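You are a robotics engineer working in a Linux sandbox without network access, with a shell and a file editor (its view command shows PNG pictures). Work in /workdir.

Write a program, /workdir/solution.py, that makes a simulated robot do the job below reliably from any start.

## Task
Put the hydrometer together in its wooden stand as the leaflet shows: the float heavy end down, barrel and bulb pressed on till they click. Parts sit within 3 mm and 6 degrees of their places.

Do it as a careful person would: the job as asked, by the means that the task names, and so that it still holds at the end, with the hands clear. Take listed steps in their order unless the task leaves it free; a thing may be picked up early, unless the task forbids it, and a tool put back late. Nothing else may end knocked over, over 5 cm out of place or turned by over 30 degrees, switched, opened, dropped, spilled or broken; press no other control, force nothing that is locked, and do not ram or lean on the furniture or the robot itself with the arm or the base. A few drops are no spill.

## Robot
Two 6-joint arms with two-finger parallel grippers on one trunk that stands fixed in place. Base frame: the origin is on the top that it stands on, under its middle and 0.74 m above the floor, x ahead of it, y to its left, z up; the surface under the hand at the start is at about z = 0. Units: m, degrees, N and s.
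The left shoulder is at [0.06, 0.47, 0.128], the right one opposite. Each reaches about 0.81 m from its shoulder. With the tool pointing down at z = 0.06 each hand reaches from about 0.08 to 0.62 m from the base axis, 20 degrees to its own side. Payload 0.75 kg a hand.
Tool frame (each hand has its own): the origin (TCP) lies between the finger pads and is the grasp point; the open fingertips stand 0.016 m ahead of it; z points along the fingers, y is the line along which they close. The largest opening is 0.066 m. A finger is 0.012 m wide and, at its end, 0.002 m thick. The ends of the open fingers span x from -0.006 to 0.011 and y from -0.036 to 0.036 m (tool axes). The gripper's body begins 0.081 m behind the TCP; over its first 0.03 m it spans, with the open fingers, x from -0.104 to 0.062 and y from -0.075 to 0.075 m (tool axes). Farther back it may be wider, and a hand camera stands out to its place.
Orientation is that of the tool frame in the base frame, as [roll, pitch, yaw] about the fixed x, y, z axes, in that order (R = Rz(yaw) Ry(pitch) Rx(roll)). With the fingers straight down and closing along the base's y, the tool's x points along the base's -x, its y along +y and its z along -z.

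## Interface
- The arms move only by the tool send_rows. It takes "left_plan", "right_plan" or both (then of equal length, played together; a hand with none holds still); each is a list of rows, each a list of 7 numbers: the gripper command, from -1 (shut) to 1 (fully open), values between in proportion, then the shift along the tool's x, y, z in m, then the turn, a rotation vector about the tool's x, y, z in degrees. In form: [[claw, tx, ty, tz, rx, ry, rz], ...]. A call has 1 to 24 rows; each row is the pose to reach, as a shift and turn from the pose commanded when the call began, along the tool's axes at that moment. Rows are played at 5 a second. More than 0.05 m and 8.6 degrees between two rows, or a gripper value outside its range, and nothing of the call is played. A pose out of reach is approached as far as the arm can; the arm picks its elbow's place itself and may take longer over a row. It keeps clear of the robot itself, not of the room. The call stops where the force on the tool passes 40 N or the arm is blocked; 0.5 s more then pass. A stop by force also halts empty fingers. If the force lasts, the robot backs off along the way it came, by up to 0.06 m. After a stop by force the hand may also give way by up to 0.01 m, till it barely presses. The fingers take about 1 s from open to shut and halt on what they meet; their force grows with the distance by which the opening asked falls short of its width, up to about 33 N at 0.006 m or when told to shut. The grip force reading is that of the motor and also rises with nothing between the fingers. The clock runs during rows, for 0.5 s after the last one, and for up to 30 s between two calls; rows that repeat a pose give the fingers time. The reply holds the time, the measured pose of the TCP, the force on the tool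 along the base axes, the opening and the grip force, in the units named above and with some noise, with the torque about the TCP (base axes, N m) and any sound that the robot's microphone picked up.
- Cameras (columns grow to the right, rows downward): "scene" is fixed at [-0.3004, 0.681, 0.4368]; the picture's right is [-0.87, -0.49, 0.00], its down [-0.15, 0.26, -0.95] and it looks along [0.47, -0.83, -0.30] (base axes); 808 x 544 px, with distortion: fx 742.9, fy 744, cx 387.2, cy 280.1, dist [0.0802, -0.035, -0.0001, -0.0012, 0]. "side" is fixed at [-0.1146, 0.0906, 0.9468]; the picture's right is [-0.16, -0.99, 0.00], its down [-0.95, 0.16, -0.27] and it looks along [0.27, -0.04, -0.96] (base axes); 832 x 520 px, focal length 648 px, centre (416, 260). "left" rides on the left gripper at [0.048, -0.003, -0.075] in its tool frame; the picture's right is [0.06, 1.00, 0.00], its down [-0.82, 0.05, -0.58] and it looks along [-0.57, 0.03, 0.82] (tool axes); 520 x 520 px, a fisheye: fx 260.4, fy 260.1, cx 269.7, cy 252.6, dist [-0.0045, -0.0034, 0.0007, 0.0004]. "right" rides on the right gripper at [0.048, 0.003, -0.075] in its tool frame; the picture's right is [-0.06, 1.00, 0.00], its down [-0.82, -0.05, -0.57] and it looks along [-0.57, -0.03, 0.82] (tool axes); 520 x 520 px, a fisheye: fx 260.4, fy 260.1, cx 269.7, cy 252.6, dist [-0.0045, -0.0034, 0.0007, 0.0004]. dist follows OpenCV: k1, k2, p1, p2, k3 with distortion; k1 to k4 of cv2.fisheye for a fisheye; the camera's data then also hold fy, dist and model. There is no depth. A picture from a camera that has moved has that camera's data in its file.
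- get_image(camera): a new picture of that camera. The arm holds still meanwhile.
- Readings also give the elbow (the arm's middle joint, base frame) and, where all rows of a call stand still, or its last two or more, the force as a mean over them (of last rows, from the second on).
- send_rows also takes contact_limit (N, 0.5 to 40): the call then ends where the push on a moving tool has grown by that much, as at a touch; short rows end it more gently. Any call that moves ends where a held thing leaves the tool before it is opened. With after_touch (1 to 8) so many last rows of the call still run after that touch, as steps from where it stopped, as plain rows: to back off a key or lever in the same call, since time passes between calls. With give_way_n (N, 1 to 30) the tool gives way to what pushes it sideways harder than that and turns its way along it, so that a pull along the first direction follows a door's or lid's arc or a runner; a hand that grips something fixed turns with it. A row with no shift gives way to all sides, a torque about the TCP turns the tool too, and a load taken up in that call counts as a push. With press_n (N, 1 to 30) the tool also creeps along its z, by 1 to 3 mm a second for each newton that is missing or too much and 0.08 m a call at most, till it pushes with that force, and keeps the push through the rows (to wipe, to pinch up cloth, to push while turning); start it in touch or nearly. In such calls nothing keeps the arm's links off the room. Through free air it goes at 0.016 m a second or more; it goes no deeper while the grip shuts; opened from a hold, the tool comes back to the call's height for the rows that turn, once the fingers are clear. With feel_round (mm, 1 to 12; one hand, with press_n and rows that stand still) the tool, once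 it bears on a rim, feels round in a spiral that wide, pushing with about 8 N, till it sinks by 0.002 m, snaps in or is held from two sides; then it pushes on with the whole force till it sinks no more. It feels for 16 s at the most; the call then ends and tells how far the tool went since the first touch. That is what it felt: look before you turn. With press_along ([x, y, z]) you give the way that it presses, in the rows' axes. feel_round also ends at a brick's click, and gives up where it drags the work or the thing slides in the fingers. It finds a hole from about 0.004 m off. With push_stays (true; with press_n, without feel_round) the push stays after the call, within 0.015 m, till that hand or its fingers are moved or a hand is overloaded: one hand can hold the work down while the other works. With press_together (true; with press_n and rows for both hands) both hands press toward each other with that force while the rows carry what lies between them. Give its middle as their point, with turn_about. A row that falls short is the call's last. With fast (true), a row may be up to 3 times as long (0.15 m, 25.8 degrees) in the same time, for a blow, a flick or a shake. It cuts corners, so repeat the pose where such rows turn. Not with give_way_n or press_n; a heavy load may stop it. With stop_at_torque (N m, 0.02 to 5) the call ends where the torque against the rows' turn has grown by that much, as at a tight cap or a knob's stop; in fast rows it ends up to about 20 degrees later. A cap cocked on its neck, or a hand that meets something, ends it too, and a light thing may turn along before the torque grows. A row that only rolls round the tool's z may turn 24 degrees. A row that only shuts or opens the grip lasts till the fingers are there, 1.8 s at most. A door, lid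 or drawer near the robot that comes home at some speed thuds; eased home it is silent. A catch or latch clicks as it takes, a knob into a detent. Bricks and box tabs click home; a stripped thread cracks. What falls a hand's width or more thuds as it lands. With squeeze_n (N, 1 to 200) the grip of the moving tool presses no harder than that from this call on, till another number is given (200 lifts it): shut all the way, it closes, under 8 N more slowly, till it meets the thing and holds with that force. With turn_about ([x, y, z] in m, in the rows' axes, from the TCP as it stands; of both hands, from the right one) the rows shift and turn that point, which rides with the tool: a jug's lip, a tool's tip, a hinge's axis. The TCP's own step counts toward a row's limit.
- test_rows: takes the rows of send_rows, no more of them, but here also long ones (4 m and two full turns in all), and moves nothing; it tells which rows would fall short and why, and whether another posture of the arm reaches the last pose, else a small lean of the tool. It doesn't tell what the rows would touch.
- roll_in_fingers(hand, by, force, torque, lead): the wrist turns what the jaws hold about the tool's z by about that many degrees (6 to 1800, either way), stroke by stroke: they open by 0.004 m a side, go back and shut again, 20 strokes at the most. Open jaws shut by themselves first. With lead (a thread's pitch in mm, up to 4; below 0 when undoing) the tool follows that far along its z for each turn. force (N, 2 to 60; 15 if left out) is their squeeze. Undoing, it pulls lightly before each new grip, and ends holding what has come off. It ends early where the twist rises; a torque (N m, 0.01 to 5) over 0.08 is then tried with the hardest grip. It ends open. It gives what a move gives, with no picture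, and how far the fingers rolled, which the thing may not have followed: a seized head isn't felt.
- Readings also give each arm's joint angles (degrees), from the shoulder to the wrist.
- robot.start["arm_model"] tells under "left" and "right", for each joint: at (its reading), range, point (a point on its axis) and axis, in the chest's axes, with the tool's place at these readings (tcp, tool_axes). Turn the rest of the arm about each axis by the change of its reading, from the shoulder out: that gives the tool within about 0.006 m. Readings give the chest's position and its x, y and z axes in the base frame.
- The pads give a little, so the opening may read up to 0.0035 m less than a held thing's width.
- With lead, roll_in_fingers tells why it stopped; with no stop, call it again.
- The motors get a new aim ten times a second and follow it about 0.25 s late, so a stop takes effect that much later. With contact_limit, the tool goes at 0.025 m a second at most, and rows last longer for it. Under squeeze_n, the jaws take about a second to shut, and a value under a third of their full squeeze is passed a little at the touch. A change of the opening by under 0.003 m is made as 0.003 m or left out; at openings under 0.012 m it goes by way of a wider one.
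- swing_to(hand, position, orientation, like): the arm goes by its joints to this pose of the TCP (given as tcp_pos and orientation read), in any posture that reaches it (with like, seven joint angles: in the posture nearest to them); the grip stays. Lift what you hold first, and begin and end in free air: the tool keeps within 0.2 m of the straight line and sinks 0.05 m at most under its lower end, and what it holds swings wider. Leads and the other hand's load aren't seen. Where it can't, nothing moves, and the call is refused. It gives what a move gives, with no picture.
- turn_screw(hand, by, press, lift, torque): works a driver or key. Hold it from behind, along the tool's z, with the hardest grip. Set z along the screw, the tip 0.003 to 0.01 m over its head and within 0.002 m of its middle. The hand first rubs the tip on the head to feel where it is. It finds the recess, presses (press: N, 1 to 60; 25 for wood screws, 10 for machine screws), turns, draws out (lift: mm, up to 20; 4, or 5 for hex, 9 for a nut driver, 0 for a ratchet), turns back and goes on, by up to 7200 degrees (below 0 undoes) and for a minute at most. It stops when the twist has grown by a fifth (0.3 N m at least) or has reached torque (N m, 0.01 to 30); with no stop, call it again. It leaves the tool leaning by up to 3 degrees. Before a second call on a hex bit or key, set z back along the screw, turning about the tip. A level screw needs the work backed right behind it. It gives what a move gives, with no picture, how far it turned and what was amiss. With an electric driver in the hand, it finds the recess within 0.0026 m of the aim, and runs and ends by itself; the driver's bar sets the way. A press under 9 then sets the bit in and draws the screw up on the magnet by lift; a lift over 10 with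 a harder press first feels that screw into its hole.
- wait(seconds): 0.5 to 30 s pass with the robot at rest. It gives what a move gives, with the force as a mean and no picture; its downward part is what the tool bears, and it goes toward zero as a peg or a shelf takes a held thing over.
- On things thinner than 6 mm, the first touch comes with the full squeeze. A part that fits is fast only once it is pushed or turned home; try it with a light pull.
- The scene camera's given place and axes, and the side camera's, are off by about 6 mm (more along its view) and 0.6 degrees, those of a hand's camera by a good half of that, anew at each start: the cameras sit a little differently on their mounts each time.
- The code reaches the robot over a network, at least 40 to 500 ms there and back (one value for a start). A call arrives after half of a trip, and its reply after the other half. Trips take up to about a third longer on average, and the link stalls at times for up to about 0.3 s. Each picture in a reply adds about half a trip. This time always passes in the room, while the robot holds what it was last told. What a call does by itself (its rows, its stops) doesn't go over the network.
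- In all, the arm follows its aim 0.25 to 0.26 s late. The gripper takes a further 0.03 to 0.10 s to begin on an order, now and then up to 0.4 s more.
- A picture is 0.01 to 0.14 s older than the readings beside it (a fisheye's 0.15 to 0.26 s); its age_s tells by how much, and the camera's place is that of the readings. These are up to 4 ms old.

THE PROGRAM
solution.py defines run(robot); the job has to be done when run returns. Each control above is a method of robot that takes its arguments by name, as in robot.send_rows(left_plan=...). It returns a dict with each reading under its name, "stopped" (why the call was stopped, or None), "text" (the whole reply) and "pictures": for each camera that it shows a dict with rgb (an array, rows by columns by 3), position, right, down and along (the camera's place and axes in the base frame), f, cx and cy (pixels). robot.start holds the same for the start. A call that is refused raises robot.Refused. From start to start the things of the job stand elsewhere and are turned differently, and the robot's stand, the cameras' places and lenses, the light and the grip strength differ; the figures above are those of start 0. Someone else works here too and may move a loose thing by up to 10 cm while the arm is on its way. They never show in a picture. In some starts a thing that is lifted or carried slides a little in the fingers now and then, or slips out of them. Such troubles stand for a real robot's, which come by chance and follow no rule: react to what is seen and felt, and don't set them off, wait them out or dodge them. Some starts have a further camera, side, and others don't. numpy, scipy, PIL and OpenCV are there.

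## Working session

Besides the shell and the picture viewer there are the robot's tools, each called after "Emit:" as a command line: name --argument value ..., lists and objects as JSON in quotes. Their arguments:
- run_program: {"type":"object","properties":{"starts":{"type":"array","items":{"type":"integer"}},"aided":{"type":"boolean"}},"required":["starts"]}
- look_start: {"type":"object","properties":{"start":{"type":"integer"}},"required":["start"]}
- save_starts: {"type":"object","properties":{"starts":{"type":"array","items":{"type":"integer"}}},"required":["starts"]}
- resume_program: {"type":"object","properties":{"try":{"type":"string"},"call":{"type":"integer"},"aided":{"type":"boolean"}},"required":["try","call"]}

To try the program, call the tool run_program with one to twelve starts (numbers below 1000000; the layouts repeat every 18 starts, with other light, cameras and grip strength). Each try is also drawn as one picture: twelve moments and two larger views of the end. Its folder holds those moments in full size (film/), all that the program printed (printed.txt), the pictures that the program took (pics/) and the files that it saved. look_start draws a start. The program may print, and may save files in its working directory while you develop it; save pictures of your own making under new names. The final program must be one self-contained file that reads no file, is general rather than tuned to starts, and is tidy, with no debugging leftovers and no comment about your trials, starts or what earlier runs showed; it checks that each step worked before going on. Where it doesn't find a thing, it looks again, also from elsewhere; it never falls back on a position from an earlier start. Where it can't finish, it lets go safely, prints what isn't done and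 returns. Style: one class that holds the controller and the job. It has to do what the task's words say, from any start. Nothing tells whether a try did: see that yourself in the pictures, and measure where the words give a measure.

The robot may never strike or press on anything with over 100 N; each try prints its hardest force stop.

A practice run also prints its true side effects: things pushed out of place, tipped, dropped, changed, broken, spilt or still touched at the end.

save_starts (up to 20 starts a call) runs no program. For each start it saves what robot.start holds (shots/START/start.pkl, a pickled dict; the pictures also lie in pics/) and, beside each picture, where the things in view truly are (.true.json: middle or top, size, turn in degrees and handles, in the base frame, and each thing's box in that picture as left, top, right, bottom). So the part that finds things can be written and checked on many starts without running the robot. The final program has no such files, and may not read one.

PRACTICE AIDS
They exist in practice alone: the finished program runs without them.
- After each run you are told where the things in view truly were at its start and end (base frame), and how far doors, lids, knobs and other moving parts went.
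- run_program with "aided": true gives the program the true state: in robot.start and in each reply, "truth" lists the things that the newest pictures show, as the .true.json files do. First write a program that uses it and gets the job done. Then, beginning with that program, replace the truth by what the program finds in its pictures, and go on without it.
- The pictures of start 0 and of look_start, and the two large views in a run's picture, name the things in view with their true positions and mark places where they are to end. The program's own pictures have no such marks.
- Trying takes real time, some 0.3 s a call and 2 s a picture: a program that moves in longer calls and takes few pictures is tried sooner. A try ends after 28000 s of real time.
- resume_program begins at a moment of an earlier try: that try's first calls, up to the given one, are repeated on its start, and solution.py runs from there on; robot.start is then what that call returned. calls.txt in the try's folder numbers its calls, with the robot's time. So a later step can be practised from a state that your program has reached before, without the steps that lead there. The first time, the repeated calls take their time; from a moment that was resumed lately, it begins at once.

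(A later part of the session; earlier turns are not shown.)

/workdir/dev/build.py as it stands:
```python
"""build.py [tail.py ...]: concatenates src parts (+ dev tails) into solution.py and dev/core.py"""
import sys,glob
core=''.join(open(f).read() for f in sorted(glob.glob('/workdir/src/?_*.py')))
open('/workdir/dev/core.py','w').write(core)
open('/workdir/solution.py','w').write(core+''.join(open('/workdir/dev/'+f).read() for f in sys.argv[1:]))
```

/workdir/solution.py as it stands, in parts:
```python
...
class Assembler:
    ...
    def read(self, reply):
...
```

Emit:
run_program --starts '[506,524,578,596,614,650,668,452,308,488]' --aided true

```text
start 506: the program ran to its end; ended at 312 s after 168 calls; force stops 0; side effects: none; picture: runs/071_start506/film.png
truly, at the start (base frame, m): rubber nozzle middle [0.217, 0.019, 0.03], turned 17.0 degrees; yellow collar middle [0.115, 0.038, 0.015], turned -49.0 degrees; striped float middle [0.119, 0.158, 0.056], turned 122.0 degrees; clear barrel middle [0.037, -0.259, 0.076], turned 101.0 degrees; red rubber bulb middle [0.273, 0.152, 0.023], turned 13.0 degrees; long drying rack middle [0.075, 0.231, 0.02], turned 122.0 degrees; drying rack middle [0.028, -0.215, 0.025], turned 101.0 degrees
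truly, at the end (base frame, m): rubber nozzle middle [0.12, -0.019, 0.04], turned 18.0 degrees; yellow collar middle [0.255, -0.202, 0.007], turned 175.0 degrees; striped float middle [0.119, 0.158, 0.056], turned 122.0 degrees; clear barrel middle [0.119, -0.019, 0.125], turned 19.0 degrees; red rubber bulb middle [0.273, 0.152, 0.023], turned 13.0 degrees; drying rack middle [0.028, -0.215, 0.025], turned 101.0 degrees; long drying rack middle [0.075, 0.231, 0.02], turned 122.0 degrees
wall grip: 6.6 mm 13.1 N [ -4.2 -18.7  17. ]
wall grip: 7.0 mm 18.5 N [  3.8 -16.9  22.6]

start 524: the program ran to its end; ended at 308 s after 162 calls; force stops 0; side effects: none; picture: runs/071_start524/film.png
truly, at the start (base frame, m): rubber nozzle middle [0.217, 0.019, 0.03], turned 17.0 degrees; yellow collar middle [0.115, 0.038, 0.015], turned -49.0 degrees; striped float middle [0.119, 0.158, 0.056], turned 122.0 degrees; clear barrel middle [0.037, -0.259, 0.076], turned 101.0 degrees; red rubber bulb middle [0.273, 0.152, 0.023], turned 13.0 degrees; long drying rack middle [0.075, 0.231, 0.02], turned 122.0 degrees; drying rack middle [0.028, -0.215, 0.025], turned 101.0 degrees
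truly, at the end (base frame, m): rubber nozzle middle [0.12, -0.02, 0.04], turned 15.0 degrees; yellow collar middle [0.318, 0.064, 0.007], turned -84.0 degrees; striped float middle [0.119, 0.158, 0.056], turned 122.0 degrees; clear barrel middle [0.119, -0.019, 0.125], turned 19.0 degrees; red rubber bulb middle [0.273, 0.152, 0.023], turned 13.0 degrees; long drying rack middle [0.075, 0.231, 0.02], turned 122.0 degrees; drying rack middle [0.029, -0.215, 0.025], turned 102.0 degrees
wall grip: 6.2 mm 28.4 N [ -4.  -20.7  18. ]
wall grip: 7.2 mm 10.1 N [  3.  -17.2  23.3]

start 578: the program ran to its end; ended at 326 s after 166 calls; force stops 0; side effects: none; picture: runs/071_start578/film.png
truly, at the start (base frame, m): rubber nozzle middle [0.217, 0.019, 0.03], turned 17.0 degrees; yellow collar middle [0.115, 0.038, 0.015], turned -49.0 degrees; striped float middle [0.119, 0.158, 0.056], turned 122.0 degrees; clear barrel middle [0.037, -0.259, 0.076], turned 101.0 degrees; red rubber bulb middle [0.273, 0.152, 0.023], turned 13.0 degrees; long drying rack middle [0.075, 0.231, 0.02], turned 122.0 degrees; drying rack middle [0.028, -0.215, 0.025], turned 101.0 degrees
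truly, at the end (base frame, m): rubber nozzle middle [0.121, -0.02, 0.04], turned 14.0 degrees; yellow collar middle [0.262, -0.186, 0.007], turned 79.0 degrees; striped float middle [0.119, 0.158, 0.056], turned 122.0 degrees; clear barrel middle [0.12, -0.02, 0.125], turned 14.0 degrees; red rubber bulb middle [0.273, 0.152, 0.023], turned 13.0 degrees; drying rack middle [0.028, -0.215, 0.025], turned 101.0 degrees; long drying rack middle [0.075, 0.231, 0.02], turned 122.0 degrees
wall grip: 7.8 mm 20.2 N [ -6.6 -17.   20.3]
wall grip: 6.7 mm 26.6 N [  2.4 -17.3  22.7]

start 596: the program ran to its end; ended at 301 s after 162 calls; force stops 0; side effects: none; picture: runs/071_start596/film.png
truly, at the start (base frame, m): rubber nozzle middle [0.217, 0.019, 0.03], turned 17.0 degrees; yellow collar middle [0.115, 0.038, 0.015], turned -49.0 degrees; striped float middle [0.119, 0.158, 0.056], turned 122.0 degrees; clear barrel middle [0.037, -0.259, 0.076], turned 101.0 degrees; red rubber bulb middle [0.273, 0.152, 0.023], turned 13.0 degrees; drying rack middle [0.028, -0.215, 0.025], turned 101.0 degrees; long drying rack middle [0.075, 0.231, 0.02], turned 122.0 degrees
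truly, at the end (base frame, m): rubber nozzle middle [0.119, -0.02, 0.04], turned 27.0 degrees; yellow collar middle [0.31, -0.173, 0.007], turned -149.0 degrees; striped float middle [0.119, 0.158, 0.056], turned 122.0 degrees; clear barrel middle [0.119, -0.019, 0.125], turned 11.0 degrees; red rubber bulb middle [0.273, 0.152, 0.023], turned 13.0 degrees; drying rack middle [0.028, -0.215, 0.025], turned 101.0 degrees; long drying rack middle [0.075, 0.231, 0.02], turned 122.0 degrees
wall grip: 8.0 mm 10.9 N [ -6.  -16.9  20.3]
wall grip: 6.7 mm 25.6 N [  3.2 -17.   21.5]

start 614: the program ran to its end; ended at 274 s after 160 calls; force stops 0; side effects: none; picture: runs/071_start614/film.png
truly, at the start (base frame, m): rubber nozzle middle [0.217, 0.019, 0.03], turned 17.0 degrees; yellow collar middle [0.115, 0.038, 0.015], turned -49.0 degrees; striped float middle [0.119, 0.158, 0.056], turned 122.0 degrees; clear barrel middle [0.037, -0.259, 0.076], turned 101.0 degrees; red rubber bulb middle [0.273, 0.152, 0.023], turned 13.0 degrees; long drying rack middle [0.075, 0.231, 0.02], turned 122.0 degrees; drying rack middle [0.028, -0.215, 0.025], turned 101.0 degrees
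truly, at the end (base frame, m): rubber nozzle middle [0.12, -0.02, 0.04], turned 26.0 degrees; yellow collar middle [0.311, 0.037, 0.007], turned -124.0 degrees; striped float middle [0.119, 0.158, 0.056], turned 122.0 degrees; clear barrel middle [0.12, -0.019, 0.125], turned 9.0 degrees; red rubber bulb middle [0.273, 0.152, 0.023], turned 13.0 degrees; long drying rack middle [0.075, 0.231, 0.02], turned 122.0 degrees; drying rack middle [0.028, -0.215, 0.025], turned 101.0 degrees
wall grip: 8.1 mm 12.2 N [ -6.9 -16.8  20.7]
wall grip: 7.0 mm 16.1 N [  2.8 -16.9  25.1]

start 650: the program ran to its end; ended at 278 s after 166 calls; force stops 0; side effects: none; picture: runs/071_start650/film.png
truly, at the start (base frame, m): rubber nozzle middle [0.217, 0.019, 0.03], turned 17.0 degrees; yellow collar middle [0.115, 0.038, 0.015], turned -49.0 degrees; striped float middle [0.119, 0.158, 0.056], turned 122.0 degrees; clear barrel middle [0.037, -0.259, 0.076], turned 101.0 degrees; red rubber bulb middle [0.273, 0.152, 0.023], turned 13.0 degrees; long drying rack middle [0.075, 0.231, 0.02], turned 122.0 degrees; drying rack middle [0.028, -0.215, 0.025], turned 101.0 degrees
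truly, at the end (base frame, m): rubber nozzle middle [0.12, -0.02, 0.04], turned 27.0 degrees; yellow collar middle [0.309, -0.174, 0.007], turned -164.0 degrees; striped float middle [0.119, 0.158, 0.056], turned 122.0 degrees; clear barrel middle [0.119, -0.019, 0.125], turned 10.0 degrees; red rubber bulb middle [0.273, 0.152, 0.023], turned 13.0 degrees; drying rack middle [0.028, -0.215, 0.025], turned 101.0 degrees; long drying rack middle [0.075, 0.231, 0.02], turned 122.0 degrees
wall grip: 9.3 mm 14.5 N [ -5.2 -16.3  19.6]
wall grip: 6.8 mm 22.7 N [  3.3 -17.1  22.4]

start 668: the program ran to its end; ended at 364 s after 171 calls; force stops 0; side effects: none; picture: runs/071_start668/film.png
truly, at the start (base frame, m): rubber nozzle middle [0.217, 0.019, 0.03], turned 17.0 degrees; yellow collar middle [0.115, 0.038, 0.015], turned -49.0 degrees; striped float middle [0.119, 0.158, 0.056], turned 122.0 degrees; clear barrel middle [0.037, -0.259, 0.076], turned 101.0 degrees; red rubber bulb middle [0.273, 0.152, 0.023], turned 13.0 degrees; long drying rack middle [0.075, 0.231, 0.02], turned 122.0 degrees; drying rack middle [0.028, -0.215, 0.025], turned 101.0 degrees
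truly, at the end (base frame, m): rubber nozzle middle [0.12, -0.02, 0.04], turned 17.0 degrees; yellow collar middle [0.311, 0.004, 0.007], turned 170.0 degrees; striped float middle [0.119, 0.158, 0.056], turned 122.0 degrees; clear barrel middle [0.12, -0.02, 0.125], turned 10.0 degrees; red rubber bulb middle [0.273, 0.152, 0.023], turned 13.0 degrees; long drying rack middle [0.075, 0.231, 0.02], turned 122.0 degrees; drying rack middle [0.028, -0.215, 0.025], turned 101.0 degrees
wall grip: 8.3 mm 13.7 N [ -6.1 -16.6  19.9]
Trouble: the collar has moved
wall grip: 6.9 mm 18.0 N [  2.6 -16.8  23.7]

start 452: the program ran to its end; ended at 309 s after 166 calls; force stops 0; side effects: none; picture: runs/071_start452/film.png
truly, at the start (base frame, m): rubber nozzle middle [0.217, 0.019, 0.03], turned 17.0 degrees; yellow collar middle [0.115, 0.038, 0.015], turned -49.0 degrees; striped float middle [0.119, 0.158, 0.056], turned 122.0 degrees; clear barrel middle [0.037, -0.259, 0.076], turned 101.0 degrees; red rubber bulb middle [0.273, 0.152, 0.023], turned 13.0 degrees; long drying rack middle [0.075, 0.231, 0.02], turned 122.0 degrees; drying rack middle [0.028, -0.215, 0.025], turned 101.0 degrees
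truly, at the end (base frame, m): rubber nozzle middle [0.119, -0.019, 0.04], turned 26.0 degrees; yellow collar middle [0.281, -0.172, 0.007], turned 114.0 degrees; striped float middle [0.119, 0.158, 0.056], turned 122.0 degrees; clear barrel middle [0.119, -0.019, 0.125], turned 11.0 degrees; red rubber bulb middle [0.273, 0.152, 0.023], turned 13.0 degrees; drying rack middle [0.028, -0.215, 0.025], turned 101.0 degrees; long drying rack middle [0.075, 0.231, 0.02], turned 122.0 degrees
wall grip: 8.4 mm 13.6 N [ -6.6 -16.9  20. ]
wall grip: 7.2 mm 18.4 N [  2.2 -17.3  21.1]

start 308: the program ran to its end; ended at 335 s after 170 calls; force stops 0; side effects: none; picture: runs/071_start308/film.png
truly, at the start (base frame, m): rubber nozzle middle [0.217, 0.019, 0.03], turned 17.0 degrees; yellow collar middle [0.115, 0.038, 0.015], turned -49.0 degrees; striped float middle [0.119, 0.158, 0.056], turned 122.0 degrees; clear barrel middle [0.037, -0.259, 0.076], turned 101.0 degrees; red rubber bulb middle [0.273, 0.152, 0.023], turned 13.0 degrees; long drying rack middle [0.075, 0.231, 0.02], turned 122.0 degrees; drying rack middle [0.028, -0.215, 0.025], turned 101.0 degrees
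truly, at the end (base frame, m): rubber nozzle middle [0.12, -0.02, 0.04], turned 25.0 degrees; yellow collar middle [0.316, 0.056, 0.007], turned 152.0 degrees; striped float middle [0.119, 0.158, 0.056], turned 122.0 degrees; clear barrel middle [0.119, -0.019, 0.125], turned 12.0 degrees; red rubber bulb middle [0.273, 0.152, 0.023], turned 13.0 degrees; long drying rack middle [0.075, 0.231, 0.02], turned 122.0 degrees; drying rack middle [0.028, -0.215, 0.025], turned 101.0 degrees
wall grip: 8.6 mm 13.2 N [ -5.7 -16.5  20.2]
wall grip: 6.7 mm 26.1 N [  2.7 -17.3  22.9]

start 488: the program ran to its end; ended at 391 s after 200 calls; force stops 0; side effects: none; picture: runs/071_start488/film.png
truly, at the start (base frame, m): rubber nozzle middle [0.217, 0.019, 0.03], turned 17.0 degrees; yellow collar middle [0.115, 0.038, 0.015], turned -49.0 degrees; striped float middle [0.119, 0.158, 0.056], turned 122.0 degrees; clear barrel middle [0.037, -0.259, 0.076], turned 101.0 degrees; red rubber bulb middle [0.273, 0.152, 0.023], turned 13.0 degrees; long drying rack middle [0.075, 0.231, 0.02], turned 122.0 degrees; drying rack middle [0.028, -0.215, 0.025], turned 101.0 degrees
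truly, at the end (base frame, m): rubber nozzle middle [0.12, -0.02, 0.04], turned -174.0 degrees; yellow collar middle [0.313, -0.292, 0.007], turned 46.0 degrees; striped float middle [0.119, 0.158, 0.056], turned 122.0 degrees; clear barrel middle [0.12, -0.019, 0.125], turned 10.0 degrees; red rubber bulb middle [0.273, 0.152, 0.023], turned 13.0 degrees; drying rack middle [0.028, -0.215, 0.025], turned 101.0 degrees; long drying rack middle [0.075, 0.231, 0.02], turned 122.0 degrees
wall grip: 7.7 mm 14.2 N [ -7.1 -17.1  20.3]
wall grip: 6.8 mm 23.1 N [  3.  -17.2  22.8]
```

```bash
cd /workdir && python dev/build.py && awk 'length>120' solution.py | head && wc -l solution.py && python -c "import ast;ast.parse(open('solution.py').read())" && diff solution.py backups/solution_run061.py; cp solution.py backups/solution_run072.py; cp -r src backups/src_run072
```

```text
1670 solution.py
319,323c319,320
< def site(height, width, depth=11, aside=0, steepest=150, squeeze=None):
<     """A place on a part for the finger pads: its width, how far ahead of the TCP it lies, and the lean it allows.
< 
<     A squeeze given here replaces the part's usual one.
<     """
---
> def site(height, width, depth=11, aside=0, steepest=150):
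>     """A place on a part for the finger pads: its width, how far ahead of the TCP it lies, and the lean it allows."""
325c322
<                   steepest=steepest * DEG, squeeze=squeeze)
---
>                   steepest=steepest * DEG)
348c345
<     'collar': (site(16.5, 8, 9, 17, 45, 12), site(16.5, 8, 9, -17, 45, 12)),
---
>     'collar': (site(12, 8, 12, 17.6, 45), site(12, 8, 12, -17.6, 45)),
1284c1281
<         self.set_opening(hand, 0, squeeze_n=site.squeeze or STEPS[name].squeeze)
---
>         self.set_opening(hand, 0, squeeze_n=STEPS[name].squeeze)
```

Emit:
run_program --starts '[277,278,279,280,281,282,283,284,285,286,287,704]'

```text
start 277: the program ran to its end; ended at 472 s after 307 calls; force stops 0; side effects: none; picture: runs/072_start277/film.png
truly, at the start (base frame, m): rubber nozzle middle [0.217, 0.096, 0.03], turned 165.0 degrees; yellow collar middle [0.173, -0.067, 0.011], turned -23.0 degrees; striped float middle [0.054, 0.103, 0.056], turned 100.0 degrees; clear barrel middle [0.07, -0.275, 0.076], turned 108.0 degrees; red rubber bulb middle [0.222, 0.307, 0.023], turned 58.0 degrees; long drying rack middle [0.038, 0.186, 0.02], turned 100.0 degrees; drying rack middle [0.056, -0.232, 0.025], turned 108.0 degrees
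truly, at the end (base frame, m): rubber nozzle middle [0.12, -0.02, 0.04], turned 166.0 degrees; yellow collar middle [0.12, -0.021, 0.064], turned -29.0 degrees; striped float middle [0.12, -0.02, 0.117], turned 113.0 degrees; clear barrel middle [0.12, -0.02, 0.125], turned 104.0 degrees; red rubber bulb middle [0.12, -0.02, 0.213], turned -24.0 degrees; drying rack middle [0.056, -0.232, 0.025], turned 108.0 degrees
Trouble: the right arm was held up
The hydrometer is assembled.

start 278: the program ran to its end; ended at 494 s after 277 calls; force stops 0; side effects: none; picture: runs/072_start278/film.png
truly, at the start (base frame, m): rubber nozzle middle [0.203, -0.013, 0.03], turned -77.0 degrees; yellow collar middle [0.284, 0.174, 0.007], turned -35.0 degrees; striped float middle [0.14, 0.135, 0.056], turned 90.0 degrees; clear barrel middle [0.013, -0.252, 0.076], turned 70.0 degrees; red rubber bulb middle [0.028, 0.249, 0.023], turned -54.0 degrees; long drying rack middle [0.14, 0.22, 0.02], turned 90.0 degrees; drying rack middle [0.028, -0.21, 0.025], turned 70.0 degrees
truly, at the end (base frame, m): rubber nozzle middle [0.12, -0.019, 0.04], turned -78.0 degrees; yellow collar middle [0.12, -0.019, 0.064], turned 29.0 degrees; striped float middle [0.12, -0.019, 0.117], turned 82.0 degrees; clear barrel middle [0.12, -0.019, 0.125], turned -12.0 degrees; red rubber bulb middle [0.12, -0.019, 0.213], turned 14.0 degrees; long drying rack middle [0.14, 0.221, 0.02], turned 90.0 degrees
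The hydrometer is assembled.

start 279: the program ran to its end; ended at 403 s after 272 calls; force stops 0; side effects: none; picture: runs/072_start279/film.png
truly, at the start (base frame, m): rubber nozzle middle [0.094, -0.006, 0.03], turned 114.0 degrees; yellow collar middle [0.258, -0.086, 0.007], turned 165.0 degrees; striped float middle [0.128, -0.109, 0.056], turned -98.0 degrees; clear barrel middle [0.146, 0.241, 0.076], turned -115.0 degrees; red rubber bulb middle [0.231, -0.3, 0.023], turned -174.0 degrees; leaflet middle [0.445, 0.011, 0.133], turned -100.0 degrees; drying rack middle [0.127, 0.2, 0.025], turned -115.0 degrees; long drying rack middle [0.116, -0.193, 0.02], turned -98.0 degrees
truly, at the end (base frame, m): rubber nozzle middle [0.18, 0.02, 0.04], turned 174.0 degrees; yellow collar middle [0.18, 0.02, 0.064], turned 151.0 degrees; striped float middle [0.182, 0.02, 0.117], turned -119.0 degrees; clear barrel middle [0.18, 0.02, 0.125], turned -15.0 degrees; red rubber bulb middle [0.18, 0.02, 0.213], turned -85.0 degrees; drying rack middle [0.127, 0.2, 0.025], turned -115.0 degrees; long drying rack middle [0.116, -0.193, 0.02], turned -98.0 degrees
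The hydrometer is assembled.

start 280: the program ran to its end; ended at 481 s after 296 calls; force stops 0; side effects: none; picture: runs/072_start280/film.png
truly, at the start (base frame, m): rubber nozzle middle [0.054, 0.311, 0.03], turned 105.0 degrees; yellow collar middle [0.242, -0.167, 0.007], turned -96.0 degrees; striped float middle [0.16, -0.135, 0.056], turned -90.0 degrees; clear barrel middle [0.089, 0.207, 0.076], turned -98.0 degrees; red rubber bulb middle [0.037, -0.125, 0.023], turned -17.0 degrees; leaflet middle [0.403, 0.047, 0.133], turned -96.0 degrees; long drying rack middle [0.16, -0.22, 0.02], turned -90.0 degrees; drying rack middle [0.083, 0.163, 0.025], turned -98.0 degrees
truly, at the end (base frame, m): rubber nozzle middle [0.18, 0.02, 0.04], turned -154.0 degrees; yellow collar middle [0.181, 0.02, 0.064], turned 31.0 degrees; striped float middle [0.181, 0.02, 0.117], turned -104.0 degrees; clear barrel middle [0.18, 0.02, 0.125], turned -1.0 degrees; red rubber bulb middle [0.18, 0.02, 0.213], turned -83.0 degrees; long drying rack middle [0.16, -0.22, 0.02], turned -90.0 degrees; leaflet middle [0.403, 0.047, 0.133], turned -96.0 degrees
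The hydrometer is assembled.

start 281: the program ran to its end; ended at 495 s after 316 calls; force stops 0; side effects: none; picture: runs/072_start281/film.png
truly, at the start (base frame, m): rubber nozzle middle [0.098, 0.093, 0.03], turned 42.0 degrees; yellow collar middle [0.262, -0.138, 0.007], turned -44.0 degrees; striped float middle [0.16, -0.135, 0.056], turned -90.0 degrees; clear barrel middle [0.118, 0.313, 0.076], turned -72.0 degrees; red rubber bulb middle [0.032, -0.191, 0.023], turned -67.0 degrees; leaflet middle [0.458, -0.069, 0.133], turned -98.0 degrees; long drying rack middle [0.16, -0.22, 0.02], turned -90.0 degrees; drying rack middle [0.132, 0.27, 0.025], turned -72.0 degrees
truly, at the end (base frame, m): rubber nozzle middle [0.18, 0.02, 0.04], turned 112.0 degrees; yellow collar middle [0.181, 0.019, 0.064], turned -29.0 degrees; striped float middle [0.181, 0.02, 0.117], turned -111.0 degrees; clear barrel middle [0.18, 0.02, 0.125], turned 28.0 degrees; red rubber bulb middle [0.18, 0.02, 0.213], turned -95.0 degrees; drying rack middle [0.132, 0.27, 0.025], turned -72.0 degrees; long drying rack middle [0.16, -0.22, 0.02], turned -90.0 degrees; leaflet middle [0.458, -0.069, 0.133], turned -98.0 degrees
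Trouble: the collar has moved
The hydrometer is assembled.

start 282: the program ran to its end; ended at 625 s after 333 calls; force stops 0; side effects: none; picture: runs/072_start282/film.png
truly, at the start (base frame, m): rubber nozzle middle [0.037, 0.312, 0.03], turned 84.0 degrees; yellow collar middle [0.189, -0.043, 0.015], turned 83.0 degrees; striped float middle [0.137, -0.16, 0.056], turned -121.0 degrees; clear barrel middle [0.278, 0.293, 0.076], turned -86.0 degrees; red rubber bulb middle [0.278, -0.17, 0.023], turned 3.0 degrees; leaflet middle [0.475, 0.082, 0.133], turned -100.0 degrees; drying rack middle [0.282, 0.248, 0.025], turned -86.0 degrees; long drying rack middle [0.094, -0.233, 0.02], turned -121.0 degrees
truly, at the end (base frame, m): rubber nozzle middle [0.181, 0.02, 0.04], turned 168.0 degrees; yellow collar middle [0.181, 0.019, 0.064], turned 30.0 degrees; striped float middle [0.18, 0.02, 0.117], turned -145.0 degrees; clear barrel middle [0.181, 0.02, 0.125], turned -53.0 degrees; red rubber bulb middle [0.181, 0.02, 0.213], turned -82.0 degrees; drying rack middle [0.281, 0.248, 0.025], turned -86.0 degrees; long drying rack middle [0.094, -0.234, 0.02], turned -121.0 degrees; leaflet middle [0.475, 0.082, 0.133], turned -100.0 degrees
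Trouble: there is no free way for the left arm
The hydrometer is assembled.

start 283: the program ran to its end; ended at 628 s after 317 calls; force stops 0; side effects: none; picture: runs/072_start283/film.png
truly, at the start (base frame, m): rubber nozzle middle [0.205, 0.164, 0.03], turned -171.0 degrees; yellow collar middle [0.264, -0.206, 0.013], turned -37.0 degrees; striped float middle [0.218, -0.151, 0.056], turned -90.0 degrees; clear barrel middle [0.062, 0.277, 0.076], turned -58.0 degrees; red rubber bulb middle [0.115, -0.174, 0.023], turned -126.0 degrees; leaflet middle [0.444, 0.143, 0.133], turned -107.0 degrees; long drying rack middle [0.218, -0.236, 0.02], turned -90.0 degrees; drying rack middle [0.086, 0.239, 0.025], turned -58.0 degrees
truly, at the end (base frame, m): rubber nozzle middle [0.181, 0.021, 0.04], turned -168.0 degrees; yellow collar middle [0.181, 0.02, 0.064], turned 89.0 degrees; striped float middle [0.181, 0.02, 0.117], turned -152.0 degrees; clear barrel middle [0.181, 0.02, 0.125], turned 34.0 degrees; red rubber bulb middle [0.181, 0.02, 0.213], turned -85.0 degrees; leaflet middle [0.444, 0.143, 0.133], turned -107.0 degrees; long drying rack middle [0.218, -0.236, 0.02], turned -90.0 degrees; drying rack middle [0.086, 0.239, 0.025], turned -58.0 degrees
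The hydrometer is assembled.

start 284: the program ran to its end; ended at 454 s after 290 calls; force stops 0; side effects: none; picture: runs/072_start284/film.png
truly, at the start (base frame, m): rubber nozzle middle [0.092, 0.082, 0.03], turned 123.0 degrees; yellow collar middle [0.142, -0.331, 0.007], turned -76.0 degrees; striped float middle [0.254, -0.173, 0.056], turned -93.0 degrees; clear barrel middle [0.199, 0.314, 0.076], turned -75.0 degrees; red rubber bulb middle [0.103, -0.096, 0.023], turned -168.0 degrees; leaflet middle [0.442, 0.051, 0.133], turned -98.0 degrees; drying rack middle [0.21, 0.271, 0.025], turned -75.0 degrees; long drying rack middle [0.25, -0.258, 0.02], turned -93.0 degrees
truly, at the end (base frame, m): rubber nozzle middle [0.18, 0.02, 0.04], turned 171.0 degrees; yellow collar middle [0.18, 0.021, 0.064], turned -148.0 degrees; striped float middle [0.181, 0.021, 0.117], turned -60.0 degrees; clear barrel middle [0.18, 0.02, 0.125], turned -7.0 degrees; red rubber bulb middle [0.179, 0.02, 0.213], turned -86.0 degrees; drying rack middle [0.21, 0.271, 0.025], turned -75.0 degrees; long drying rack middle [0.25, -0.258, 0.02], turned -93.0 degrees; leaflet middle [0.442, 0.051, 0.133], turned -98.0 degrees
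The hydrometer is assembled.

start 285: the program ran to its end; ended at 594 s after 370 calls; force stops 0; side effects: none; picture: runs/072_start285/film.png
truly, at the start (base frame, m): rubber nozzle middle [0.061, -0.075, 0.03], turned -43.0 degrees; yellow collar middle [0.254, -0.187, 0.007], turned -48.0 degrees; striped float middle [0.16, -0.135, 0.056], turned -90.0 degrees; clear barrel middle [0.184, 0.318, 0.076], turned -121.0 degrees; red rubber bulb middle [0.009, -0.22, 0.023], turned 126.0 degrees; leaflet middle [0.441, -0.073, 0.133], turned -101.0 degrees; long drying rack middle [0.16, -0.22, 0.02], turned -90.0 degrees; drying rack middle [0.161, 0.28, 0.025], turned -121.0 degrees
truly, at the end (base frame, m): rubber nozzle middle [0.18, 0.02, 0.04], turned -106.0 degrees; yellow collar middle [0.18, 0.02, 0.064], turned 91.0 degrees; striped float middle [0.18, 0.019, 0.117], turned -104.0 degrees; clear barrel middle [0.18, 0.02, 0.125], turned -49.0 degrees; red rubber bulb middle [0.181, 0.02, 0.213], turned 17.0 degrees; drying rack middle [0.161, 0.28, 0.025], turned -121.0 degrees; long drying rack middle [0.16, -0.221, 0.02], turned -90.0 degrees; leaflet middle [0.441, -0.073, 0.133], turned -101.0 degrees
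The hydrometer is assembled.

start 286: the program ran to its end; ended at 489 s after 307 calls; force stops 0; side effects: none; picture: runs/072_start286/film.png
truly, at the start (base frame, m): rubber nozzle middle [0.12, 0.237, 0.03], turned 112.0 degrees; yellow collar middle [0.277, -0.358, 0.014], turned -124.0 degrees; striped float middle [0.287, -0.241, 0.056], turned -116.0 degrees; clear barrel middle [0.207, 0.167, 0.076], turned -91.0 degrees; red rubber bulb middle [0.052, -0.189, 0.023], turned 43.0 degrees; leaflet middle [0.483, 0.004, 0.133], turned -80.0 degrees; drying rack middle [0.206, 0.122, 0.025], turned -91.0 degrees; long drying rack middle [0.249, -0.317, 0.02], turned -116.0 degrees
truly, at the end (base frame, m): rubber nozzle middle [0.179, -0.08, 0.04], turned 97.0 degrees; yellow collar middle [0.179, -0.079, 0.064], turned -30.0 degrees; striped float middle [0.179, -0.08, 0.117], turned -135.0 degrees; clear barrel middle [0.179, -0.08, 0.125], turned -116.0 degrees; red rubber bulb middle [0.179, -0.08, 0.213], turned -68.0 degrees; long drying rack middle [0.248, -0.318, 0.02], turned -116.0 degrees; drying rack middle [0.206, 0.122, 0.025], turned -91.0 degrees
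The hydrometer is assembled.

start 287: the program ran to its end; ended at 596 s after 346 calls; force stops 0; side effects: none; picture: runs/072_start287/film.png
truly, at the start (base frame, m): rubber nozzle middle [0.225, 0.146, 0.03], turned 129.0 degrees; yellow collar middle [-0.002, -0.168, 0.007], turned 160.0 degrees; striped float middle [0.178, -0.165, 0.056], turned -77.0 degrees; clear barrel middle [0.031, 0.274, 0.076], turned -58.0 degrees; red rubber bulb middle [0.104, 0.002, 0.023], turned 136.0 degrees; leaflet middle [0.455, 0.089, 0.133], turned -70.0 degrees; long drying rack middle [0.197, -0.248, 0.02], turned -77.0 degrees; drying rack middle [0.055, 0.236, 0.025], turned -58.0 degrees
truly, at the end (base frame, m): rubber nozzle middle [0.18, 0.02, 0.04], turned 128.0 degrees; yellow collar middle [0.179, 0.02, 0.064], turned 91.0 degrees; striped float middle [0.179, 0.019, 0.117], turned -91.0 degrees; clear barrel middle [0.18, 0.02, 0.125], turned 40.0 degrees; red rubber bulb middle [0.18, 0.02, 0.213], turned -40.0 degrees; long drying rack middle [0.197, -0.248, 0.02], turned -77.0 degrees; leaflet middle [0.455, 0.089, 0.133], turned -70.0 degrees; drying rack middle [0.055, 0.236, 0.025], turned -58.0 degrees
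The hydrometer is assembled.

start 704: the program ran to its end; ended at 453 s after 293 calls; force stops 0; side effects: none; picture: runs/072_start704/film.png
truly, at the start (base frame, m): rubber nozzle middle [0.217, 0.019, 0.03], turned 17.0 degrees; yellow collar middle [0.115, 0.038, 0.015], turned -49.0 degrees; striped float middle [0.119, 0.158, 0.056], turned 122.0 degrees; clear barrel middle [0.037, -0.259, 0.076], turned 101.0 degrees; red rubber bulb middle [0.273, 0.152, 0.023], turned 13.0 degrees; long drying rack middle [0.075, 0.231, 0.02], turned 122.0 degrees; drying rack middle [0.028, -0.215, 0.025], turned 101.0 degrees
truly, at the end (base frame, m): rubber nozzle middle [0.12, -0.019, 0.04], turned 16.0 degrees; yellow collar middle [0.12, -0.019, 0.064], turned -30.0 degrees; striped float middle [0.121, -0.02, 0.117], turned 106.0 degrees; clear barrel middle [0.12, -0.019, 0.125], turned 18.0 degrees; red rubber bulb middle [0.12, -0.019, 0.213], turned 54.0 degrees; long drying rack middle [0.074, 0.231, 0.02], turned 122.0 degrees
The hydrometer is assembled.
```

View /workdir/runs/072_start277/film.png

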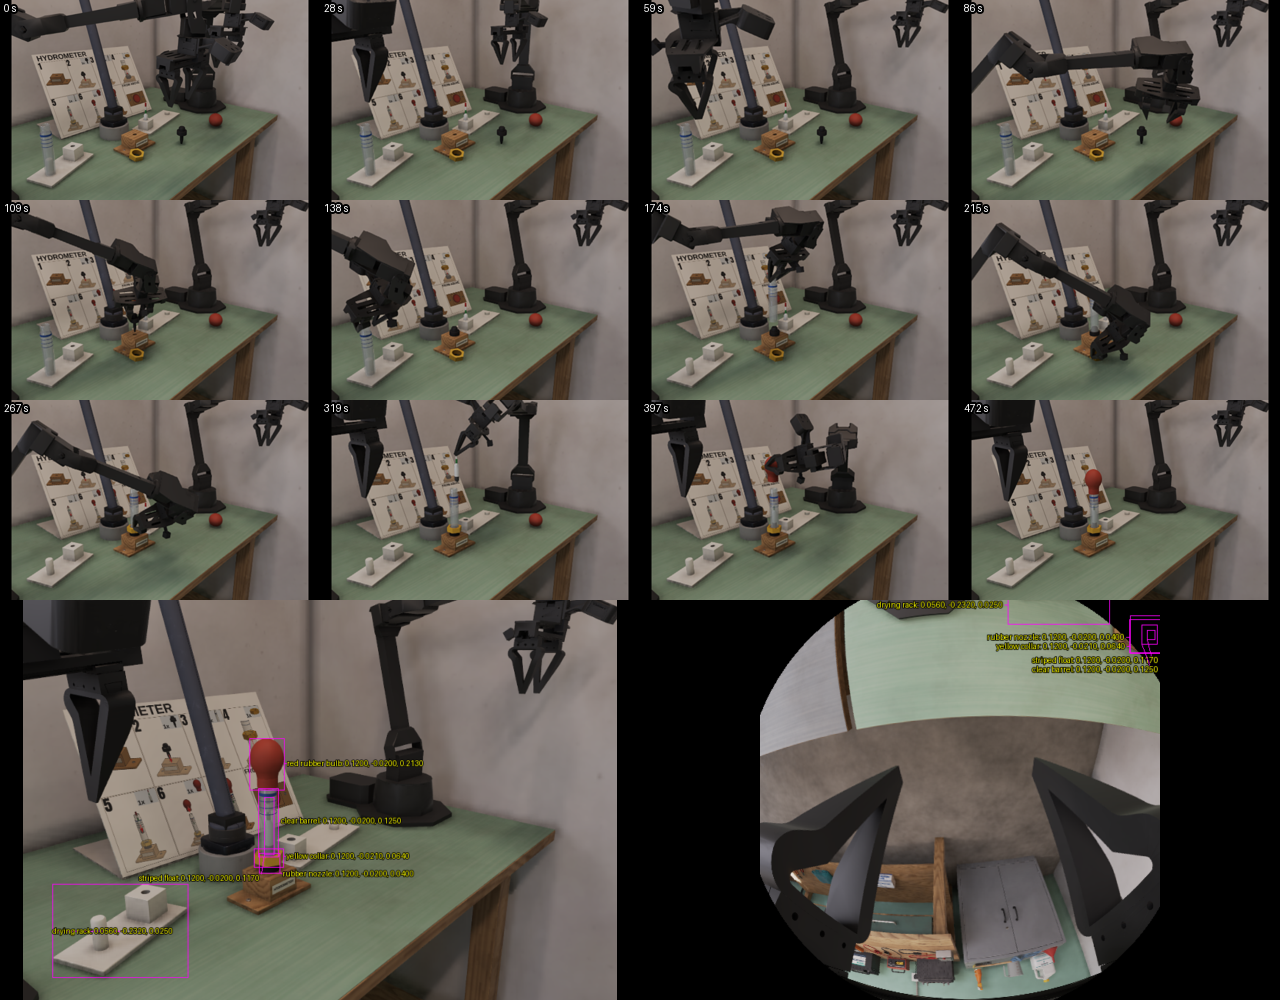

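```bash
cd /workdir && cat runs/072_start277/printed.txt | head -20; ls runs/072_start277; head -c 1500 runs/072_start277/calls.txt; grep -n "held up" -n solution.py
```

```text
Trouble: the right arm was held up
The hydrometer is assembled.
calls.txt
film
film.png
pics
printed.txt
solution.py
1 1.9 s send_rows
2 4.1 s send_rows
3 5.0 s swing_to
4 7.5 s send_rows
5 9.9 s send_rows
6 10.8 s swing_to
7 14.8 s send_rows
8 14.9 s get_image
9 23.0 s send_rows
10 23.1 s get_image
11 28.2 s send_rows
12 28.3 s get_image
13 31.9 s send_rows
14 36.0 s send_rows
15 36.1 s get_image
16 38.5 s send_rows
17 38.6 s get_image
18 43.3 s send_rows
19 43.5 s get_image
20 49.5 s send_rows
21 52.1 s send_rows
22 52.2 s get_image
23 58.8 s send_rows
24 61.4 s send_rows
25 66.9 s send_rows
26 69.5 s send_rows
27 69.6 s get_image
28 76.7 s send_rows
29 79.3 s send_rows
30 80.6 s send_rows
31 86.0 s send_rows
32 87.8 s send_rows
33 87.9 s get_image
34 90.0 s send_rows
35 90.2 s get_image
36 92.1 s send_rows
37 93.1 s send_rows
38 93.2 s get_image
39 96.1 s send_rows
40 97.2 s send_rows
41 98.2 s send_rows
42 100.4 s send_rows
43 100.5 s get_image
44 103.1 s send_rows
45 103.2 s get_image
46 104.8 s send_rows
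47 104.9 s get_image
48 106.2 s send_rows
49 107.2 s send_rows
50 108.2 s send_rows
51 109.3 s send_rows
52 110.3 s send_rows
53 111.3 s send_rows
54 112.3 s send_rows
55 112.5 s get_image
56 113.9 s send_rows
57 114.9 s send_rows
58 115.9 s send_rows
59 117.0 s send_rows
60 118.1 s send_rows
61 119.3 s send_rows
62 120.5 s send_rows
63 121.8 s send_rows
64 123.0 s send_rows
65 124.2 s send_rows
66 125.2 s send_rows
67 126.7 s send_rows
68 129.1 s send_rows
69 129.4 s get_image
70 131.3 s send_rows
71 134.0 s send_rows
72 134.1 s get_image
73 136.3 s send_rows
74 136.4 s get_image
75 1030:            raise Trouble('the %s arm was held up' % hand)
1054:            raise Trouble('the %s arm was held up' % hand)
```

```bash
cd /workdir && sed -n 1005,1075p solution.py; sed -n 75,200p runs/072_start277/calls.txt | awk '{printf "%s:%s:%s  ", $1,$2,substr($4,1,4)} NR%8==0{print ""}'; ls runs/072_start277/pics | grep png | tr '\n' ' '
```

```text
        raise Trouble('there is no free way for the %s arm' % hand)

    # ------------------------------------------------------------ moving

    def play(self, hand, aims, **options):
        """Sends joint aims as rows. False if the arm was stopped or fell short."""
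        arm = self.arms[hand]
        for first in range(0, len(aims), 24):
            batch = aims[first:first + 24]
            moves = untwist(inverse(tool_frame(hand, arm.aim)) @ tool_frame(hand, batch))
            rows = np.c_[np.full(len(batch), arm.claw), moves[:, :3], moves[:, 3:] / DEG].tolist()
            reply = self.robot.send_rows(**{hand + '_plan': rows}, **options)
            self.read(reply)
            if reply['stopped'] or any('out of reach' in key for key in reply):
                arm.aim = arm.angles.copy()
                return False
            arm.aim = batch[-1]
        return True

    def follow(self, hand, path, **options):
        """Leads each joint by its sag and friction so that it comes to rest on the path's end, and learns the sag."""
        arm = self.arms[hand]
        before, wanted = arm.angles, path[-1] - arm.angles
        lead = np.where(np.abs(wanted) > .04 * DEG, arm.sag + np.sign(wanted) * FRICTION, arm.aim - arm.angles - wanted)
        if not self.play(hand, np.r_[path, path[-1:]] + lead, **options):
            raise Trouble('the %s arm was held up' % hand)
        lag, moved = arm.aim - arm.angles, arm.angles - before
        arm.sag += .6 * (np.abs(moved) > .2 * DEG) * (lag - np.sign(moved) * FRICTION - arm.sag)
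        arm.sag = np.clip(arm.sag, lag - FRICTION, lag + FRICTION)

    def travel(self, hand, goal):
        for via in self.route(hand, goal):
            self.follow(hand, self.spaced(hand, self.arms[hand].angles, via))

    def glide(self, hand, tool, step=.008, **options):
        """Moves the tool along a straight line."""
        start = self.pose(hand)
        move = untwist(inverse(start) @ tool)
        count = int(max(length(move[:3]) / step, length(move[3:]) / (3 * DEG))) + 1
        path = self.angles_for(hand, start @ twist(np.linspace(0, 1, count + 1)[1:, None] * move))
        if joint_room(hand, path).min() < -.9 * DEG:
            raise Trouble('the %s arm cannot reach that far' % hand)
        self.follow(hand, path, **options)

    def nudge(self, hand, move):
        """A short change of the aim, which is the steadiest way to place the tool."""
        before, after = self.angles_for(hand, np.array([np.eye(4), shift(*move)]) @ self.pose(hand))
        shares = np.r_[np.linspace(0, 1, int(length(move) / (4 * MM)) + 2)[1:], 1]
        if not self.play(hand, self.arms[hand].aim + np.outer(shares, after - before)):
            raise Trouble('the %s arm was held up' % hand)

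    def swing(self, hand, angles):
        """A move by the joints, which also makes the robot's own aim known."""
        arm, tool, sign = self.arms[hand], tool_frame(hand, angles), -SIDE[hand]
        like = np.insert(angles * [sign, 1, 1, sign, 1, sign], 2, 0) / DEG
        orientation = Rotation.from_matrix(tool[:3, :3]).as_euler('xyz', degrees=True)
        self.read(self.robot.swing_to(hand=hand, position=tool[:3, 3].tolist(), orientation=orientation.tolist(),
                                      like=like.tolist()))
        arm.aim, arm.sag = angles, np.zeros(6)

    def set_opening(self, hand, opening, **options):
        arm = self.arms[hand]
        arm.claw = float(np.clip(2 * opening / OPENING - 1, -1, 1))
        for _ in range(5):
            before = arm.opening
            self.play(hand, np.array([arm.aim] * 2), **options)
            if min(abs(arm.opening - before), abs(arm.opening - opening) / 10) < .3 * MM:
                break

    @staticmethod
    def parking(hand):
75:138.5:send  76:139.9:send  77:140.0:get_  78:141.6:send  79:142.6:send  80:144.9:send  81:146.0:send  82:147.6:send  
83:149.7:send  84:151.7:send  85:153.2:send  86:153.3:get_  87:156.0:send  88:157.9:send  89:158.0:get_  90:159.9:send  
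91:160.0:get_  92:161.9:send  93:163.2:send  94:164.2:send  95:164.3:get_  96:166.0:send  97:167.0:send  98:170.2:send  
99:170.3:get_  100:173.8:send  101:173.9:get_  102:175.3:send  103:175.4:get_  104:176.8:send  105:177.8:send  106:178.8:send  
107:179.0:get_  108:180.3:send  109:181.3:send  110:182.3:send  111:183.4:send  112:184.8:send  113:186.2:send  114:187.7:send  
115:189.1:send  116:190.5:send  117:191.9:send  118:193.4:send  119:194.6:send  120:196.0:send  121:198.5:send  122:198.6:get_  
123:201.0:send  124:203.5:send  125:203.6:get_  126:205.6:send  127:205.7:get_  128:207.8:send  129:208.8:send  130:208.9:get_  
131:212.5:send  132:213.5:send  133:214.5:send  134:215.5:send  135:217.8:send  136:217.9:get_  137:220.3:send  138:223.5:send  
139:225.4:send  140:225.6:get_  141:227.3:send  142:227.5:get_  143:228.9:send  144:229.9:send  145:230.9:send  146:232.0:send  
147:232.1:get_  148:233.6:send  149:234.6:send  150:235.6:send  151:236.7:send  152:238.4:send  153:239.8:send  154:241.0:send  
155:242.2:send  156:243.4:send  157:244.7:send  158:245.9:send  159:247.1:send  160:248.5:send  161:249.7:send  162:250.9:send  
163:252.1:send  164:253.4:send  165:254.6:send  166:255.6:send  167:256.9:send  168:259.3:send  169:259.4:get_  170:262.1:send  
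171:263.1:send  172:263.2:get_  173:264.8:send  174:267.2:send  175:268.8:send  176:268.9:get_  177:271.1:send  178:272.1:send  
179:272.2:get_  180:275.8:send  181:276.8:send  182:278.2:send  183:279.7:send  184:282.1:send  185:284.2:send  186:284.3:get_  
187:290.8:send  188:293.2:send  189:294.7:send  190:300.1:send  191:302.9:send  192:303.0:get_  193:305.1:send  194:305.2:get_  
195:307.1:send  196:308.4:send  197:308.6:get_  198:311.7:send  199:312.8:send  200:315.4:send  000_left.png 000_right.png 000_scene.png 000_side.png 010_left.png 013_left.png 016_left.png 020_right.png 022_right.png 025_right.png 029_right.png 036_left.png 044_right.png 046_right.png 050_right.png 056_right.png 059_right.png 061_right.png 070_right.png 086_right.png 090_right.png 092_right.png 096_right.png 106_right.png 110_right.png 112_right.png 116_right.png 121_right.png 124_right.png 126_right.png 130_right.png 147_right.png 150_right.png 153_right.png 156_right.png 163_right.png 167_right.png 170_right.png 175_right.png 199_right.png 202_right.png 207_right.png 210_right.png 218_right.png 225_left.png 227_left.png 230_left.png 234_left.png 238_left.png 240_left.png 246_left.png 267_left.png 277_left.png 285_left.png 289_left.png 291_left.png 294_left.png 298_left.png 302_left.png 305_left.png 312_left.png 333_left.png 339_right.png 345_left.png 
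```

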